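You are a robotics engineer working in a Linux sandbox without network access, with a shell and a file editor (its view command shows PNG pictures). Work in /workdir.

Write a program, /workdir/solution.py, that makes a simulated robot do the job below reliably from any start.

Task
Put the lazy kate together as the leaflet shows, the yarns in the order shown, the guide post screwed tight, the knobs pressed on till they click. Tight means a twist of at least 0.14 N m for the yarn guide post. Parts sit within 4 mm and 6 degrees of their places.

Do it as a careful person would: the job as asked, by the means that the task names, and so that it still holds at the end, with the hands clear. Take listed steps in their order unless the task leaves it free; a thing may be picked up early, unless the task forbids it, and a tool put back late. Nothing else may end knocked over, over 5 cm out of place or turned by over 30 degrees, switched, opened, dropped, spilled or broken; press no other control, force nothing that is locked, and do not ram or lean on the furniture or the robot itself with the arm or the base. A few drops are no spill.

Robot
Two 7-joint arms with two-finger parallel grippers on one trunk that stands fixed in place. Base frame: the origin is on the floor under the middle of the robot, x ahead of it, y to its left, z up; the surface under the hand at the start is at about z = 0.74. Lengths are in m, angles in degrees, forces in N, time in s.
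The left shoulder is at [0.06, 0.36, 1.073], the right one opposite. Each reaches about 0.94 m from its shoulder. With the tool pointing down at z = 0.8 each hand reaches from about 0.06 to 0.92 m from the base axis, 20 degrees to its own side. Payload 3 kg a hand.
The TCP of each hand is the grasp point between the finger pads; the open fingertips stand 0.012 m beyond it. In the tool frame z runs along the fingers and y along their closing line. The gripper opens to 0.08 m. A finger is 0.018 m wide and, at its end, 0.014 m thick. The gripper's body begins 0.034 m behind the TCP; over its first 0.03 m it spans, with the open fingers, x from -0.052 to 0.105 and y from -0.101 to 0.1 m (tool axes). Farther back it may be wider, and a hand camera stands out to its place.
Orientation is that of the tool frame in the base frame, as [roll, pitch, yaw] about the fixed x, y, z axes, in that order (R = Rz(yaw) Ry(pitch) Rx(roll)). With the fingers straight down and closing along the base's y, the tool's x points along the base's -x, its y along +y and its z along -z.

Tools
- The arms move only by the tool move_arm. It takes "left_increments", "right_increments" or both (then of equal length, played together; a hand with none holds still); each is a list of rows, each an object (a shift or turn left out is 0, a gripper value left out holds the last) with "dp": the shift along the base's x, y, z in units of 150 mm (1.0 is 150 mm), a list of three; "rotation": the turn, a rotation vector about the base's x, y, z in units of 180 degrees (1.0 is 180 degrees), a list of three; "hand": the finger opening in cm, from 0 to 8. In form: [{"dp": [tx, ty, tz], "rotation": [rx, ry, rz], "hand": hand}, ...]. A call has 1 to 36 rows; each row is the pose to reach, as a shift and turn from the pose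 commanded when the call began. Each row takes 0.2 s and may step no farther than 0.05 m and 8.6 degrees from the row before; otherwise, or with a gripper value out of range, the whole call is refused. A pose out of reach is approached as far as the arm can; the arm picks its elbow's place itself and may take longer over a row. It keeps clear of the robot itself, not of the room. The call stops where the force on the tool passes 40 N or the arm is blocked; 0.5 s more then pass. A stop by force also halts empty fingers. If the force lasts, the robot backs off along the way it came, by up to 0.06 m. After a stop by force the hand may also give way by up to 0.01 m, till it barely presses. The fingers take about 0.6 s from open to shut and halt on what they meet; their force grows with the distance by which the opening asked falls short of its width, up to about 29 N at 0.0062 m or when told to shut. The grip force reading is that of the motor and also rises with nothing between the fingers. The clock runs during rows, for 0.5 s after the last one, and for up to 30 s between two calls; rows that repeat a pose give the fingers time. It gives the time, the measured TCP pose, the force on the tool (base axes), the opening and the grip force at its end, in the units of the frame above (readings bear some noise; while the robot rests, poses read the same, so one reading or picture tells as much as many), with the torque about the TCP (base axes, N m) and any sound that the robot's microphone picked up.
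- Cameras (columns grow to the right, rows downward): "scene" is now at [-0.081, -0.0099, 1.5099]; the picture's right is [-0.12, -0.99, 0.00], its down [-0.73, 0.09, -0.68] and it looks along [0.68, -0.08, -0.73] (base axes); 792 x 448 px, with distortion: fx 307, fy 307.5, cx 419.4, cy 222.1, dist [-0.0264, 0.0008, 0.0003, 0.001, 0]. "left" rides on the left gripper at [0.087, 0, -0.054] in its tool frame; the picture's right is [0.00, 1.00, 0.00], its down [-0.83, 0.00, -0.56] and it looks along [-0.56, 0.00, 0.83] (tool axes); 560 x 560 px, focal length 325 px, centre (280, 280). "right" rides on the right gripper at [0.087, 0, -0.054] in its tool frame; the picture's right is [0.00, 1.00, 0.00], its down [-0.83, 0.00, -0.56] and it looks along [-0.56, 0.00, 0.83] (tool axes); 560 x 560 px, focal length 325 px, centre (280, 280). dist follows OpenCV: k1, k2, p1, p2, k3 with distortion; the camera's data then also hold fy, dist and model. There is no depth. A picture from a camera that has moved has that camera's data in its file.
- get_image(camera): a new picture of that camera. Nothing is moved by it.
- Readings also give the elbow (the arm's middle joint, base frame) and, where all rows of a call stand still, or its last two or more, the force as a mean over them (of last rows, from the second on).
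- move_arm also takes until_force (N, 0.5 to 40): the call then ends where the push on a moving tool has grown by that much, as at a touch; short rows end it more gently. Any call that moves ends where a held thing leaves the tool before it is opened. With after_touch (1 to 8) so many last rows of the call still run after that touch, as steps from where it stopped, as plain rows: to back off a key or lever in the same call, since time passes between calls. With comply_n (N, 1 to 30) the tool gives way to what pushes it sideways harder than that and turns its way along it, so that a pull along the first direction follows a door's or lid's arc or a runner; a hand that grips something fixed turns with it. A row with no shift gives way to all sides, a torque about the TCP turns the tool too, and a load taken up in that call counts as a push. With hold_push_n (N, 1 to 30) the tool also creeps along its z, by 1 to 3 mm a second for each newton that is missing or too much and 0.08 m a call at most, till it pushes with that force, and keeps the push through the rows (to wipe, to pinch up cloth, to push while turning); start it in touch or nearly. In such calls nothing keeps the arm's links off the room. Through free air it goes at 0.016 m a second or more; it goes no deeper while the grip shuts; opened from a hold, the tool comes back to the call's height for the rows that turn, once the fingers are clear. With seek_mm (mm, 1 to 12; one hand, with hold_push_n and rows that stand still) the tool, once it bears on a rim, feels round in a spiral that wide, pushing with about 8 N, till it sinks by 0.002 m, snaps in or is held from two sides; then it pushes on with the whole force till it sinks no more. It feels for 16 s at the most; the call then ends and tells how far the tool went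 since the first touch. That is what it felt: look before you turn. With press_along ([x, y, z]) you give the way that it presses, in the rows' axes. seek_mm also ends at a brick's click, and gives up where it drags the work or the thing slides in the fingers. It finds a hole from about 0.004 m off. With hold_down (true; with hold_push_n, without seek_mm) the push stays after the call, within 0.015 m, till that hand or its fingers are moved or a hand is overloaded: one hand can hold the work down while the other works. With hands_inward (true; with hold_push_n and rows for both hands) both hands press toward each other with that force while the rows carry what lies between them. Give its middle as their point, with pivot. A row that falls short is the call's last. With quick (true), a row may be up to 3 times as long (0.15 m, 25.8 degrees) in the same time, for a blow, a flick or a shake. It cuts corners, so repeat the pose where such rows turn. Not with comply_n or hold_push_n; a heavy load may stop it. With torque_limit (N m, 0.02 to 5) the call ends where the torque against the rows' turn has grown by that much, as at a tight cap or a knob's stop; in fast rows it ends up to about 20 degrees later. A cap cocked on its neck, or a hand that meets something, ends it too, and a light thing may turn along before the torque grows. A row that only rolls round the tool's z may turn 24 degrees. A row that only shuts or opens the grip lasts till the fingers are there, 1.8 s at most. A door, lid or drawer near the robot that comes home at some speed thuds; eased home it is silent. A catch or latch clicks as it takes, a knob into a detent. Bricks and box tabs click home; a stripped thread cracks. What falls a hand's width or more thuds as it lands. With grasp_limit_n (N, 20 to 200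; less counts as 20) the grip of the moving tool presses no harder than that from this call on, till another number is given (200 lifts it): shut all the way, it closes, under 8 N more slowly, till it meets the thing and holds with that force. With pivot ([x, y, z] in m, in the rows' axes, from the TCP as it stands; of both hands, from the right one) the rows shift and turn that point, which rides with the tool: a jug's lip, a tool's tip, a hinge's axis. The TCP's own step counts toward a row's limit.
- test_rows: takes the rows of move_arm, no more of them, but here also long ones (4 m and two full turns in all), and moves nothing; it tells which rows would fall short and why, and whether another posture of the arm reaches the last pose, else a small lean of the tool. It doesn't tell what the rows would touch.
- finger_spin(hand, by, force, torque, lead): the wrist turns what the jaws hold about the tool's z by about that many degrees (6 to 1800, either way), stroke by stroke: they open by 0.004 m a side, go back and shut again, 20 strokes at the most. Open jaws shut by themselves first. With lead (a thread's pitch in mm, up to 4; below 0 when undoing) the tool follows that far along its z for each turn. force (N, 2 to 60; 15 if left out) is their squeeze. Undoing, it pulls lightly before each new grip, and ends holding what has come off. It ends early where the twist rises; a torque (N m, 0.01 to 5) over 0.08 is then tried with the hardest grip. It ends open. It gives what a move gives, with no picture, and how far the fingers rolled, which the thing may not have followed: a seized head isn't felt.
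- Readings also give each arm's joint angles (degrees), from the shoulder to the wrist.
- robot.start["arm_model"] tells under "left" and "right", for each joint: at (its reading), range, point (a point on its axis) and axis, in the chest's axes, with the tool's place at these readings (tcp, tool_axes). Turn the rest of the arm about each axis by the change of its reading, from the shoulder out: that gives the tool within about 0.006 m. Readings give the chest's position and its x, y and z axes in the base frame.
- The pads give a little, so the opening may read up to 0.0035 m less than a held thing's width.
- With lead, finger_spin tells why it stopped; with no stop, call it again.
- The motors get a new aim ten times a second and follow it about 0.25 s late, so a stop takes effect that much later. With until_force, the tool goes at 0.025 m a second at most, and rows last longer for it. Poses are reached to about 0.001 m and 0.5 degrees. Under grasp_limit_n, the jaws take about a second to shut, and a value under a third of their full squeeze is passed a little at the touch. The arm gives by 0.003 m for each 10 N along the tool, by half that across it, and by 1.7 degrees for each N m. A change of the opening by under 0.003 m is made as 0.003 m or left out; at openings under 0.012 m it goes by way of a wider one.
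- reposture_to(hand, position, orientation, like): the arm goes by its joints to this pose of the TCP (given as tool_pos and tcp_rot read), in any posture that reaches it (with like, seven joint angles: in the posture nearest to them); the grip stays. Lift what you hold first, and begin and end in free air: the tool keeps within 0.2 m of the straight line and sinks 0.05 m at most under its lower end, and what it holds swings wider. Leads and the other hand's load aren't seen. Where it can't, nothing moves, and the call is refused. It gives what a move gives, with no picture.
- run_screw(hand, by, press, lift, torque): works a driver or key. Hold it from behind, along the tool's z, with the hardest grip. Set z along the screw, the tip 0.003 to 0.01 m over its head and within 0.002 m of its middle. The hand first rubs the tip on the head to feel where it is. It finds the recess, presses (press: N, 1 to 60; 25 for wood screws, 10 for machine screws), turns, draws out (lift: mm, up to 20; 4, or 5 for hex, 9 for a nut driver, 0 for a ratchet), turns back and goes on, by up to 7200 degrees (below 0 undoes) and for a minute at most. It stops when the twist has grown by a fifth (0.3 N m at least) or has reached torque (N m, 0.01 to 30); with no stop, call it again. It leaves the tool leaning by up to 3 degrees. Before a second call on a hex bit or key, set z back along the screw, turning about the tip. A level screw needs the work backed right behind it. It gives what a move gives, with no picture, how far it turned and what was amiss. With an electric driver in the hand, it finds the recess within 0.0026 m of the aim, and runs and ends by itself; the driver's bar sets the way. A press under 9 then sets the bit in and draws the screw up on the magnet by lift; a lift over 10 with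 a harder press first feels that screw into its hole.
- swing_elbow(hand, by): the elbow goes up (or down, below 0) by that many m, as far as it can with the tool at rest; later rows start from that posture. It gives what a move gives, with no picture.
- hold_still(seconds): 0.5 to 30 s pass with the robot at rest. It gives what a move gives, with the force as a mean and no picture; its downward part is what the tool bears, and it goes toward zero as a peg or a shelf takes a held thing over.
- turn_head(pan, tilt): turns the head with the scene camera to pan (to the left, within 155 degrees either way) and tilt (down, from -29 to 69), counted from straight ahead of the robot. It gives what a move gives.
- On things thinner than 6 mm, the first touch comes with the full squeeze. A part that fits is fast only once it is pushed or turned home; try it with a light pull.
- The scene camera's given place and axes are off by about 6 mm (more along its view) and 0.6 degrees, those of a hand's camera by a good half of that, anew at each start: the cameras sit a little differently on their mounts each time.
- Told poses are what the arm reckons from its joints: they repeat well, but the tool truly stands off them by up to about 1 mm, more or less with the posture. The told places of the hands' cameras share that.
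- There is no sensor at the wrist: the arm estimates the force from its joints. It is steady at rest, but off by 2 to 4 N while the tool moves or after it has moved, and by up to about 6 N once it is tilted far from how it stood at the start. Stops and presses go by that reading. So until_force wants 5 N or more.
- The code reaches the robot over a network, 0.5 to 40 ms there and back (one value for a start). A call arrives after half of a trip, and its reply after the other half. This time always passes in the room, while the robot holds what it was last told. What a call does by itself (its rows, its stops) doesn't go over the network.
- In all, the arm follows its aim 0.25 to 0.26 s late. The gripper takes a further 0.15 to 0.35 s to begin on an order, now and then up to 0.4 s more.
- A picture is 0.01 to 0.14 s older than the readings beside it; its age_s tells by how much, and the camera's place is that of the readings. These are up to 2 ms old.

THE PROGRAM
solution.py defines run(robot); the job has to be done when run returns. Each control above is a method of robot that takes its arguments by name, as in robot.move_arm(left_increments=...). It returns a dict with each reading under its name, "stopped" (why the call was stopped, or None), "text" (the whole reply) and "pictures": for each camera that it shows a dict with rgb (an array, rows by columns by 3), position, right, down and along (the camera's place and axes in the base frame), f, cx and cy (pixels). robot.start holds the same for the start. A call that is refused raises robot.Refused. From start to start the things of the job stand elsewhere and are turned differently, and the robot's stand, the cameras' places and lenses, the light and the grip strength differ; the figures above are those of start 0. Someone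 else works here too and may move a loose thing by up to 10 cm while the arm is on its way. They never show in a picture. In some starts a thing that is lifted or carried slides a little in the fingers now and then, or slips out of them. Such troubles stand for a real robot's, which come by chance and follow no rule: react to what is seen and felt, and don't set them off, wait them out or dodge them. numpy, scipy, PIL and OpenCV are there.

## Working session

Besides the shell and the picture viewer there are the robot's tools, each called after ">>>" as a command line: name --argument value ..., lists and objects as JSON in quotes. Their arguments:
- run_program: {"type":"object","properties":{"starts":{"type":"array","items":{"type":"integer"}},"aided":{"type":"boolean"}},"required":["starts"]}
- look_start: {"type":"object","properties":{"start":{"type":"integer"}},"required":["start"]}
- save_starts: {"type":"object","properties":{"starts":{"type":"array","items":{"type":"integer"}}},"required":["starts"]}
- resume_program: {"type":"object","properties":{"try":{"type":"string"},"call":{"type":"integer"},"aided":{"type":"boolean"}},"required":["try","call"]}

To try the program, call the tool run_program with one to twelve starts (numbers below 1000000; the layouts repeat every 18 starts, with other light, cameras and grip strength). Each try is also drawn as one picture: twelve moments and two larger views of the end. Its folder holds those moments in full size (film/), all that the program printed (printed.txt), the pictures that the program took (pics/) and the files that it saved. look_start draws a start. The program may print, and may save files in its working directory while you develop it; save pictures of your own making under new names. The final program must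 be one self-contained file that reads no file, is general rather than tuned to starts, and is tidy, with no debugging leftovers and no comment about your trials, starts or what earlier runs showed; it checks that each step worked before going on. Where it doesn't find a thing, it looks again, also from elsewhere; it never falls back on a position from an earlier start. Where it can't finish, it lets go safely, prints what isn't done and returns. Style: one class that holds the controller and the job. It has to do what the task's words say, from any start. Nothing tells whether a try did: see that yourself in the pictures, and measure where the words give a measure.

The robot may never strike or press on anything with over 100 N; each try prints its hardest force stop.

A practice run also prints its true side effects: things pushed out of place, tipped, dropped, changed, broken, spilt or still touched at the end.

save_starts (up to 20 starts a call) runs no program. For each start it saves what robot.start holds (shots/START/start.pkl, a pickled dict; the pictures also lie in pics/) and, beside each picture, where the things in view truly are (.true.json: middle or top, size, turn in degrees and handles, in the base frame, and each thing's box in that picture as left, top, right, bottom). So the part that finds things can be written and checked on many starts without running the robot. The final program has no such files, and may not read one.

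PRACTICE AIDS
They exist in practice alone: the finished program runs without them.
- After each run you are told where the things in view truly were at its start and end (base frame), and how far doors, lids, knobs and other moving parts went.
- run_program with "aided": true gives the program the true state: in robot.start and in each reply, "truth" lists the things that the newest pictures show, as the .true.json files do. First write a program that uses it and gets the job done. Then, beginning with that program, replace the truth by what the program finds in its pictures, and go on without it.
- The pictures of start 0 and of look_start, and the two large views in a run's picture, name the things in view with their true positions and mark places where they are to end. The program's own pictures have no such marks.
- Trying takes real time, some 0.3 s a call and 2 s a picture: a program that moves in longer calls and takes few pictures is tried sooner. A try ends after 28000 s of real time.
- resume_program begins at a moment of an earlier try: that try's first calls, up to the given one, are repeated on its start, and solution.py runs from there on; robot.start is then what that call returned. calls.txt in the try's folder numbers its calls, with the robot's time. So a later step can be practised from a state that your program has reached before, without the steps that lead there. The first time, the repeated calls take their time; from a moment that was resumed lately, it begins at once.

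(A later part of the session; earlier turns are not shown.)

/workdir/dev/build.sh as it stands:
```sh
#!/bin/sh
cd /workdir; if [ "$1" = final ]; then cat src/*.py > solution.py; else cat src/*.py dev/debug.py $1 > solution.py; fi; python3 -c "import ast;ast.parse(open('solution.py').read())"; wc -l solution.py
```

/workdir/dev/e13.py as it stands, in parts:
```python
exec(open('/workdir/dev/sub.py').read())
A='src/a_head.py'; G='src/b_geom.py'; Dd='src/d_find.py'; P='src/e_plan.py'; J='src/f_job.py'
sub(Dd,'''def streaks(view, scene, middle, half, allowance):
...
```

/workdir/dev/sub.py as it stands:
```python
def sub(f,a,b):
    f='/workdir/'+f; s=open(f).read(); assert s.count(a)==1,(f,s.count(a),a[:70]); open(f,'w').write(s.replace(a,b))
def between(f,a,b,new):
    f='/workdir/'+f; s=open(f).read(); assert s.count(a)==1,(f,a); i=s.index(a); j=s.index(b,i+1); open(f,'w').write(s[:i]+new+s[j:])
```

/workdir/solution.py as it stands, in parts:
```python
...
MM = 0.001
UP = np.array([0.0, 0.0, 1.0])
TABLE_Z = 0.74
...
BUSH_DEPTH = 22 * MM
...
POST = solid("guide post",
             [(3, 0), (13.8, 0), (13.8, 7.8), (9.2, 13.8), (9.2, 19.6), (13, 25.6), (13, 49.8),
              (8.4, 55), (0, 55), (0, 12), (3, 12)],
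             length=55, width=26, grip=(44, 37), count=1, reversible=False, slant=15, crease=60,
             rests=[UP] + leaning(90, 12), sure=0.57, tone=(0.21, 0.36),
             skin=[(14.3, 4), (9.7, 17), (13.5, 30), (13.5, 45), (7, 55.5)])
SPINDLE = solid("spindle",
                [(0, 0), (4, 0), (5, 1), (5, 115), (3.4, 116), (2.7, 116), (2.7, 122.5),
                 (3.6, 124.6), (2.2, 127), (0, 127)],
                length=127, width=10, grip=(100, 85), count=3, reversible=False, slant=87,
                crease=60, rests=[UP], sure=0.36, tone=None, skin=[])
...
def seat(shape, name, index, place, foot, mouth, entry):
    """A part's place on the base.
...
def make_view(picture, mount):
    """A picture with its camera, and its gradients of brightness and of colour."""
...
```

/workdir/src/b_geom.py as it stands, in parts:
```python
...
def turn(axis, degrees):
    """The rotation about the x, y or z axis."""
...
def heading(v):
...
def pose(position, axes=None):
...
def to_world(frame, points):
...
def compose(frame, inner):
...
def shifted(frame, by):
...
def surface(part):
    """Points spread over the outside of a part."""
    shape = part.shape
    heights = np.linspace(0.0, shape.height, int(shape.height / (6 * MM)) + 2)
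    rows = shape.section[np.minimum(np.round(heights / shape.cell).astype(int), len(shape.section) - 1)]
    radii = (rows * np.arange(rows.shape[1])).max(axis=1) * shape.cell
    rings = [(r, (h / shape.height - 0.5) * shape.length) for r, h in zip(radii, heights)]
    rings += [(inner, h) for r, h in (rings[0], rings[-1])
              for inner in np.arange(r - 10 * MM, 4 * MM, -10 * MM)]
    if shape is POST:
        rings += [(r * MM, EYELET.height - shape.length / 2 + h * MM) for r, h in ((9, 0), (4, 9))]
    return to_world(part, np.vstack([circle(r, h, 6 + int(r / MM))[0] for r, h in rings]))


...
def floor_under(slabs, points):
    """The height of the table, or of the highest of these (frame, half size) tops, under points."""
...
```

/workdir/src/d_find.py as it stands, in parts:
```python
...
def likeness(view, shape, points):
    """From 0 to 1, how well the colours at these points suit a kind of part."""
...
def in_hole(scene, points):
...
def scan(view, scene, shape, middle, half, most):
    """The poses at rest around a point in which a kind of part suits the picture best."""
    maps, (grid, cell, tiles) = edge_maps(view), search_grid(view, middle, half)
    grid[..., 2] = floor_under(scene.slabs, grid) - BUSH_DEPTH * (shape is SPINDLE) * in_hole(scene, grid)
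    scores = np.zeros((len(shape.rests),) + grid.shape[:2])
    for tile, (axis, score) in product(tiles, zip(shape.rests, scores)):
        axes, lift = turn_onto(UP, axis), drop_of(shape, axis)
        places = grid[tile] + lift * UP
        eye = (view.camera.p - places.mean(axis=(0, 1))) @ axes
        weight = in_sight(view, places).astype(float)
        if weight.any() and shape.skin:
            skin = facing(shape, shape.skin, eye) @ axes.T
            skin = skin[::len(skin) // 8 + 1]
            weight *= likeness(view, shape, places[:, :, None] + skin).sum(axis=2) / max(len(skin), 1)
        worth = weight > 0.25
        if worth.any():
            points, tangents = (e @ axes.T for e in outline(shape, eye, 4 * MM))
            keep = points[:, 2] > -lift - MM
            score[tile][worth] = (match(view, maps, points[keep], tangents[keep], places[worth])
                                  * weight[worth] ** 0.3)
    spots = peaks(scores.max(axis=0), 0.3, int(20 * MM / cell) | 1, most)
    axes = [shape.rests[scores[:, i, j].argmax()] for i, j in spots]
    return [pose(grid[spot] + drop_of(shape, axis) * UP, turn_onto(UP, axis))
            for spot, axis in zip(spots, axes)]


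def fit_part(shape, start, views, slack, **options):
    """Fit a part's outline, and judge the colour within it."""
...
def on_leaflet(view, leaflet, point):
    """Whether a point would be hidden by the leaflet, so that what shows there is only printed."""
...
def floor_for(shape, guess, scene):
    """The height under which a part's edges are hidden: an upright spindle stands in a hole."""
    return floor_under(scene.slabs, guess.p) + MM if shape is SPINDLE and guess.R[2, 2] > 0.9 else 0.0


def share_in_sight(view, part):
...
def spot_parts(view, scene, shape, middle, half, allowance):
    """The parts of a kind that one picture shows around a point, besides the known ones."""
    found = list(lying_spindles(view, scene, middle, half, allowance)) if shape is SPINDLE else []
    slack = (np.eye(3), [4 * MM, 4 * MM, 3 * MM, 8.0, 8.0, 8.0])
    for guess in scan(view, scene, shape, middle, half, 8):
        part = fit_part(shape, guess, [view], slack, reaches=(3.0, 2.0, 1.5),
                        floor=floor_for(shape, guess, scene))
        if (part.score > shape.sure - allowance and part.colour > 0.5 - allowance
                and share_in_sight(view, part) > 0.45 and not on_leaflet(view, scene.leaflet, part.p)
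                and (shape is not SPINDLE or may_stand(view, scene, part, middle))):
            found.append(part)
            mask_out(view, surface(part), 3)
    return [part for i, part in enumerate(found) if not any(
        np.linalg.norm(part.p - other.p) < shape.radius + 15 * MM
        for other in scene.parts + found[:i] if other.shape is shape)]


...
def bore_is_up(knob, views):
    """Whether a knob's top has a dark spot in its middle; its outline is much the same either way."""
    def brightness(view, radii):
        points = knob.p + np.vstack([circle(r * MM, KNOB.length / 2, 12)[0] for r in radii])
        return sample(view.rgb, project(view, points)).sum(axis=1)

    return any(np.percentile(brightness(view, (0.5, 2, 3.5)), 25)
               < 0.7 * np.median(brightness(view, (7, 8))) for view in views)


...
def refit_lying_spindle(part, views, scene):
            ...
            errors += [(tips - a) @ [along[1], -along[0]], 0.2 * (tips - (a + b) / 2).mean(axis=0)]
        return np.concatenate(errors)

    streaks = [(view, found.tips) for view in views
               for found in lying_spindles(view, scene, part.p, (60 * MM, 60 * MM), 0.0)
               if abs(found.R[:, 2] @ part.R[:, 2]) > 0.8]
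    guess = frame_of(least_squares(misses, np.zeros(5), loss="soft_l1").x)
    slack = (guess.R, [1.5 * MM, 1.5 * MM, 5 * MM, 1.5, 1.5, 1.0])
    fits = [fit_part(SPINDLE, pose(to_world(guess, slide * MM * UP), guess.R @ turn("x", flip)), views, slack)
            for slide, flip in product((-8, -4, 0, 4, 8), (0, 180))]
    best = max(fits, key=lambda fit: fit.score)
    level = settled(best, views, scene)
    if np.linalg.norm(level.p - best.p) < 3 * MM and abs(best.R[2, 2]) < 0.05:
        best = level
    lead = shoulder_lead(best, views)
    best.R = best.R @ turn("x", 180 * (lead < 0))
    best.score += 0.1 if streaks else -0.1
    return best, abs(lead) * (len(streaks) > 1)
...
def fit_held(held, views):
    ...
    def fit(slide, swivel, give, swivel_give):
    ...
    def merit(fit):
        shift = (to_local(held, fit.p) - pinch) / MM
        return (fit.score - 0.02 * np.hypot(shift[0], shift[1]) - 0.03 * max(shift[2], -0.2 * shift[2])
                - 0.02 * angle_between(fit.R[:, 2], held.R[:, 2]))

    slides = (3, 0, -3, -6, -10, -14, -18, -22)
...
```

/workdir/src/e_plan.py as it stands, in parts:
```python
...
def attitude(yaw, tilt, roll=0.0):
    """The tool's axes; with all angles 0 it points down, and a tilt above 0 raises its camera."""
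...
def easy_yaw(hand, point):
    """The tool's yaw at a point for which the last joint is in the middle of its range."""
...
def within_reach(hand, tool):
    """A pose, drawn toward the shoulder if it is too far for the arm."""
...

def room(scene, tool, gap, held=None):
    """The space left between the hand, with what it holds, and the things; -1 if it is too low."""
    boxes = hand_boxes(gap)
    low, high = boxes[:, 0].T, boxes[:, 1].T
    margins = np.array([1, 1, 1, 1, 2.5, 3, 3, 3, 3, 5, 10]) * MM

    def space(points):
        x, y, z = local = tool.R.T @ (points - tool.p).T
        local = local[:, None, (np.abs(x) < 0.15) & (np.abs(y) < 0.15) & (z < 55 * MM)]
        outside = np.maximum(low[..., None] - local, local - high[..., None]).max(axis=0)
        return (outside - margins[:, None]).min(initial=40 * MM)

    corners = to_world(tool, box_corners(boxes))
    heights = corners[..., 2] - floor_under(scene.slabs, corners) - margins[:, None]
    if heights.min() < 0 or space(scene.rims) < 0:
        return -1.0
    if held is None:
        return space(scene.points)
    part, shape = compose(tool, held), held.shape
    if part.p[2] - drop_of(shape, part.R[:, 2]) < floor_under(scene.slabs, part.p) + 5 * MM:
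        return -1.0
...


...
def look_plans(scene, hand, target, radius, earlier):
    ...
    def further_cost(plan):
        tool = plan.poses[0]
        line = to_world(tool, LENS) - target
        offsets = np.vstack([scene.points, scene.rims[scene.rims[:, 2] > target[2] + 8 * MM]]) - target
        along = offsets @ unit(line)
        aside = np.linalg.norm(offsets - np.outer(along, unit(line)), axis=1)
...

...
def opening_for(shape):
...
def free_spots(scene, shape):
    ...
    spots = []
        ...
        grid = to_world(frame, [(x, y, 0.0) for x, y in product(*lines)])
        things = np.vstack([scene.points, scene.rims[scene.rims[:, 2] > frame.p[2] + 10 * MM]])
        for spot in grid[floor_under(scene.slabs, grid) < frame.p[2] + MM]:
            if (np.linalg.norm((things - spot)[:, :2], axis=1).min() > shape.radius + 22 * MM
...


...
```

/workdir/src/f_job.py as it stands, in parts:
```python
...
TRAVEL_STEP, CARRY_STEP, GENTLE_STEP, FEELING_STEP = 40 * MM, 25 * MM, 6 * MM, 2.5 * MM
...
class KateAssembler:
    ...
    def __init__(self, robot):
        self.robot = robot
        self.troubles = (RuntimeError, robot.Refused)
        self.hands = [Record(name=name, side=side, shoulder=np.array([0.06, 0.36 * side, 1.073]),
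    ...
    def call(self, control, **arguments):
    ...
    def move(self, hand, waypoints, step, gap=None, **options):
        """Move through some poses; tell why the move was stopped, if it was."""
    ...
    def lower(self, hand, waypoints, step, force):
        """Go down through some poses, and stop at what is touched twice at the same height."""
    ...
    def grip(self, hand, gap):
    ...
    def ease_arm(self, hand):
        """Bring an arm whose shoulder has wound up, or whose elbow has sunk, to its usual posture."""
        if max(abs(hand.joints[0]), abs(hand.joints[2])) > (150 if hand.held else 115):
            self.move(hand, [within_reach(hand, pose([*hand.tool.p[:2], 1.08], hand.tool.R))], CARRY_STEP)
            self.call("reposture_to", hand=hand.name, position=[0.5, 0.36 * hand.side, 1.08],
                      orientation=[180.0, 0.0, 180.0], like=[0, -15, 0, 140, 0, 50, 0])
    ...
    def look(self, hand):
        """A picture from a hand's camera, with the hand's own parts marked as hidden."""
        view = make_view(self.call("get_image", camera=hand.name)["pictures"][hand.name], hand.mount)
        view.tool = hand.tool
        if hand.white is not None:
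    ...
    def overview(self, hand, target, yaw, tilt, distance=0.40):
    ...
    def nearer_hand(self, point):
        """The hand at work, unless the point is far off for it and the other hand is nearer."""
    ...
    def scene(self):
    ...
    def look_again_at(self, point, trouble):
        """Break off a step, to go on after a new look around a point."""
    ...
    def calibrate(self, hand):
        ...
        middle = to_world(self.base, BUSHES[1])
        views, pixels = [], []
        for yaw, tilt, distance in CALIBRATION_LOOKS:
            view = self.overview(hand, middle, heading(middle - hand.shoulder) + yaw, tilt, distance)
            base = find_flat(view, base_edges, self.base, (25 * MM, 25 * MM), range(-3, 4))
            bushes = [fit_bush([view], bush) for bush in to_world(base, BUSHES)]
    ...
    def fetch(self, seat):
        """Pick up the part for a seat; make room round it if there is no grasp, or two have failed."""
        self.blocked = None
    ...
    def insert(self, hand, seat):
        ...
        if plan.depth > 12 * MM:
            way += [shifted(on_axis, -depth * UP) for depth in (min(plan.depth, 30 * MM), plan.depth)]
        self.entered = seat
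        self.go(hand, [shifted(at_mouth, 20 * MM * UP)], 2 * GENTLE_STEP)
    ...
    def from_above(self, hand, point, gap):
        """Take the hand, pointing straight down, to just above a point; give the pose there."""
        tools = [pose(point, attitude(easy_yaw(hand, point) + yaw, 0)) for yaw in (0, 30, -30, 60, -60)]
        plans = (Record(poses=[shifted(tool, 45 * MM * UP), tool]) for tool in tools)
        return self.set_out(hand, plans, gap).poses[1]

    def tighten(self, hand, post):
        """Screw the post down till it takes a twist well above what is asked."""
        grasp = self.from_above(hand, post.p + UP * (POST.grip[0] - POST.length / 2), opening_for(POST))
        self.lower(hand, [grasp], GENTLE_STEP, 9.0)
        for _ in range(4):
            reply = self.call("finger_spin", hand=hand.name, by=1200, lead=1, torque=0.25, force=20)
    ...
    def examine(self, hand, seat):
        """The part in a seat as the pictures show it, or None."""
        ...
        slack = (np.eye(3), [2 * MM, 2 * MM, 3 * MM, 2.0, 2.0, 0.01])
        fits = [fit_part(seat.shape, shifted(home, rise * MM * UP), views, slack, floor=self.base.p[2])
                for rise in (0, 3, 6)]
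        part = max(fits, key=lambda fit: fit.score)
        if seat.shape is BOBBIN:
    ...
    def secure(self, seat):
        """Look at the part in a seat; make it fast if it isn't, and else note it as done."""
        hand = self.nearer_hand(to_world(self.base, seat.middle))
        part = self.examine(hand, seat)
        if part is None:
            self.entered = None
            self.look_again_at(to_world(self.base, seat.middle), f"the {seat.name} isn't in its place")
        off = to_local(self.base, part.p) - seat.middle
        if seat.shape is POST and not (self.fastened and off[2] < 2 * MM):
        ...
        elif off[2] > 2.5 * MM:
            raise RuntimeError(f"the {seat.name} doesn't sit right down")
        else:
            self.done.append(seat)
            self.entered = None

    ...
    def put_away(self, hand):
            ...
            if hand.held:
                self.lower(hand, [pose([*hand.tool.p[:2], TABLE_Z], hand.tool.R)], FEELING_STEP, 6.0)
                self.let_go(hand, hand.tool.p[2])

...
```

```bash
cd /workdir && cp -r src dev/src_025 && python3 - <<'E'
exec(open('dev/sub.py').read())
B,D,E_,F='src/b_geom.py','src/d_find.py','src/e_plan.py','src/f_job.py'
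sub(B,'''    rows = shape.section[np.minimum(np.round(heights / shape.cell).astype(int), len(shape.section) - 1)]
''','''    rows = shape.section.take(np.round(heights / shape.cell).astype(int), axis=0, mode="clip")
''')
sub(D,'''    grid[..., 2] = floor_under(scene.slabs, grid) - BUSH_DEPTH * (shape is SPINDLE) * in_hole(scene, grid)
''','''    grid[..., 2] = floor_under(scene.slabs, grid)
    if shape is SPINDLE:
        grid[..., 2] -= BUSH_DEPTH * in_hole(scene, grid)
''')
sub(D,'''            weight *= likeness(view, shape, places[:, :, None] + skin).sum(axis=2) / max(len(skin), 1)
''','''            colours = likeness(view, shape, places[:, :, None] + skin)
            weight *= colours.sum(axis=2) / max(len(skin), 1)
''')
sub(D,'''    return floor_under(scene.slabs, guess.p) + MM if shape is SPINDLE and guess.R[2, 2] > 0.9 else 0.0
''','''    sunk = shape is SPINDLE and guess.R[2, 2] > 0.9
    return floor_under(scene.slabs, guess.p) + MM if sunk else 0.0
''')
sub(D,'''                and share_in_sight(view, part) > 0.45 and not on_leaflet(view, scene.leaflet, part.p)
''','''                and share_in_sight(view, part) > 0.45
                and not on_leaflet(view, scene.leaflet, part.p)
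''')
sub(D,'''    """Whether a knob's top has a dark spot in its middle; its outline is much the same either way."""''',
 '''    """Whether a knob's top has a dark spot in its middle; its outline is alike either way up."""''')
sub(D,'''    fits = [fit_part(SPINDLE, pose(to_world(guess, slide * MM * UP), guess.R @ turn("x", flip)), views, slack)
''','''    fits = [fit_part(SPINDLE, compose(guess, pose(slide * MM * UP, turn("x", flip))), views, slack)
''')
sub(D,'''        return (fit.score - 0.02 * np.hypot(shift[0], shift[1]) - 0.03 * max(shift[2], -0.2 * shift[2])
''','''        return (fit.score - 0.02 * np.hypot(shift[0], shift[1])
                - 0.03 * max(shift[2], -0.2 * shift[2])
''')
sub(E_,'''        offsets = np.vstack([scene.points, scene.rims[scene.rims[:, 2] > target[2] + 8 * MM]]) - target
''','''        offsets = things_above(scene, target[2] + 8 * MM) - target
''')
sub(E_,'''        things = np.vstack([scene.points, scene.rims[scene.rims[:, 2] > frame.p[2] + 10 * MM]])
''','''        things = things_above(scene, frame.p[2] + 10 * MM)
''')
sub(E_,'''def room(scene, tool, gap, held=None):''','''def things_above(scene, height):
    """Points on all things, but only on those rims that are higher than some height."""
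    return np.vstack([scene.points, scene.rims[scene.rims[:, 2] > height]])


def room(scene, tool, gap, held=None):''')
sub(F,'''        """Bring an arm whose shoulder has wound up, or whose elbow has sunk, to its usual posture."""''',
'''        """Bring an arm back to its usual posture if its shoulder has wound up or its elbow sunk."""''')
sub(F,'''            self.move(hand, [within_reach(hand, pose([*hand.tool.p[:2], 1.08], hand.tool.R))], CARRY_STEP)
''','''            high_up = within_reach(hand, pose([*hand.tool.p[:2], 1.08], hand.tool.R))
            self.move(hand, [high_up], CARRY_STEP)
''')
sub(F,'''        view = make_view(self.call("get_image", camera=hand.name)["pictures"][hand.name], hand.mount)
''','''        picture = self.call("get_image", camera=hand.name)["pictures"][hand.name]
        view = make_view(picture, hand.mount)
''')
sub(F,'''            view = self.overview(hand, middle, heading(middle - hand.shoulder) + yaw, tilt, distance)
''','''            view = self.overview(hand, middle, ahead + yaw, tilt, distance)
''')
sub(F,'''        views, pixels = [], []
        for yaw, tilt, distance in CAL''','''        ahead, views, pixels = heading(middle - hand.shoulder), [], []
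        for yaw, tilt, distance in CAL''')
sub(F,'''        """Pick up the part for a seat; make room round it if there is no grasp, or two have failed."""''',
'''        """Pick up the part for a seat; make room round it if there is no grasp, or two failed."""''')
sub(F,'''            way += [shifted(on_axis, -depth * UP) for depth in (min(plan.depth, 30 * MM), plan.depth)]
''','''            way += [shifted(on_axis, -min(plan.depth, most) * UP) for most in (30 * MM, np.inf)]
''')
sub(F,'''        tools = [pose(point, attitude(easy_yaw(hand, point) + yaw, 0)) for yaw in (0, 30, -30, 60, -60)]
''','''        tools = [pose(point, attitude(easy_yaw(hand, point) + yaw, 0))
                 for yaw in (0, 30, -30, 60, -60)]
''')
sub(F,'''        grasp = self.from_above(hand, post.p + UP * (POST.grip[0] - POST.length / 2), opening_for(POST))
        self.lower(hand, [grasp], GENTLE_STEP, 9.0)
''','''        head = post.p + UP * (POST.grip[0] - POST.length / 2)
        self.lower(hand, [self.from_above(hand, head, opening_for(POST))], GENTLE_STEP, 9.0)
''')
sub(F,'''        fits = [fit_part(seat.shape, shifted(home, rise * MM * UP), views, slack, floor=self.base.p[2])
                for rise in (0, 3, 6)]
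''','''        fits = [fit_part(seat.shape, shifted(home, rise * UP), views, slack, floor=self.base.p[2])
                for rise in (0.0, 3 * MM, 6 * MM)]
''')
sub(F,'''        hand = self.nearer_hand(to_world(self.base, seat.middle))
        part = self.examine(hand, seat)
        if part is None:
            self.entered = None
            self.look_again_at(to_world(self.base, seat.middle), f"the {seat.name} isn't in its place")
''','''        place = to_world(self.base, seat.middle)
        hand = self.nearer_hand(place)
        part = self.examine(hand, seat)
        if part is None:
            self.entered = None
            self.look_again_at(place, f"the {seat.name} isn't in its place")
''')
sub(F,'''            raise RuntimeError(f"the {seat.name} doesn't sit right down")
''','''            raise RuntimeError(f"the {seat.name} doesn't sit right down")
        elif part.yarn not in (None, seat.index):
            raise RuntimeError(f"the {seat.name} shows another yarn than the leaflet does")
''')
sub(F,'''                self.lower(hand, [pose([*hand.tool.p[:2], TABLE_Z], hand.tool.R)], FEELING_STEP, 6.0)
''','''                below = pose([*hand.tool.p[:2], TABLE_Z], hand.tool.R)
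                self.lower(hand, [below], FEELING_STEP, 6.0)
''')
E
awk 'length>100{print FILENAME": "FNR": "length": "$0}' src/*.py; dev/build.sh final; python3 -m pyflakes solution.py 2>&1 | head; python3 - <<'E'
import ast,re
s=open('/workdir/solution.py').read(); t=ast.parse(s)
names=[n.name for n in ast.walk(t) if isinstance(n,ast.FunctionDef)]+[x.id for n in t.body if isinstance(n,ast.Assign) for x in ast.walk(n.targets[0]) if isinstance(x,ast.Name)]+[a.asname or a.name for n in t.body if isinstance(n,(ast.Import,ast.ImportFrom)) for a in n.names]
print('used once:',[n for n in names if len(re.findall(r'\b'+n+r'\b',s))<2])
for f in ast.walk(t):
    if isinstance(f,ast.FunctionDef):
        st={x.id for x in ast.walk(f) if isinstance(x,ast.Name) and isinstance(x.ctx,ast.Store)}|{a.arg for a in f.args.args}
        ld={x.id for x in ast.walk(f) if isinstance(x,ast.Name) and isinstance(x.ctx,ast.Load)}
        if st-ld-{'_','self'}: print(f.name,st-ld)
at=set(re.findall(r'\.(\w+)\b',s)); kw={k.arg for n in ast.walk(t) if isinstance(n,ast.Call) and getattr(n.func,'id','') in('Record','solid','placed') for k in n.keywords}
print('unread fields',kw-at)
E
```

```text
2077 solution.py
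python3.13: No module named pyflakes
used once: ['__init__']
unread fields {None}
```

```bash
cd /workdir && python3 - <<'E'
exec(open('dev/sub.py').read())
sub('src/f_job.py','self.troubles = (RuntimeError, robot.Refused)','self.troubles = (RuntimeError, ValueError, robot.Refused)')
E
dev/build.sh final; cp solution.py dev/final_a.py
```

```text
2077 solution.py
```

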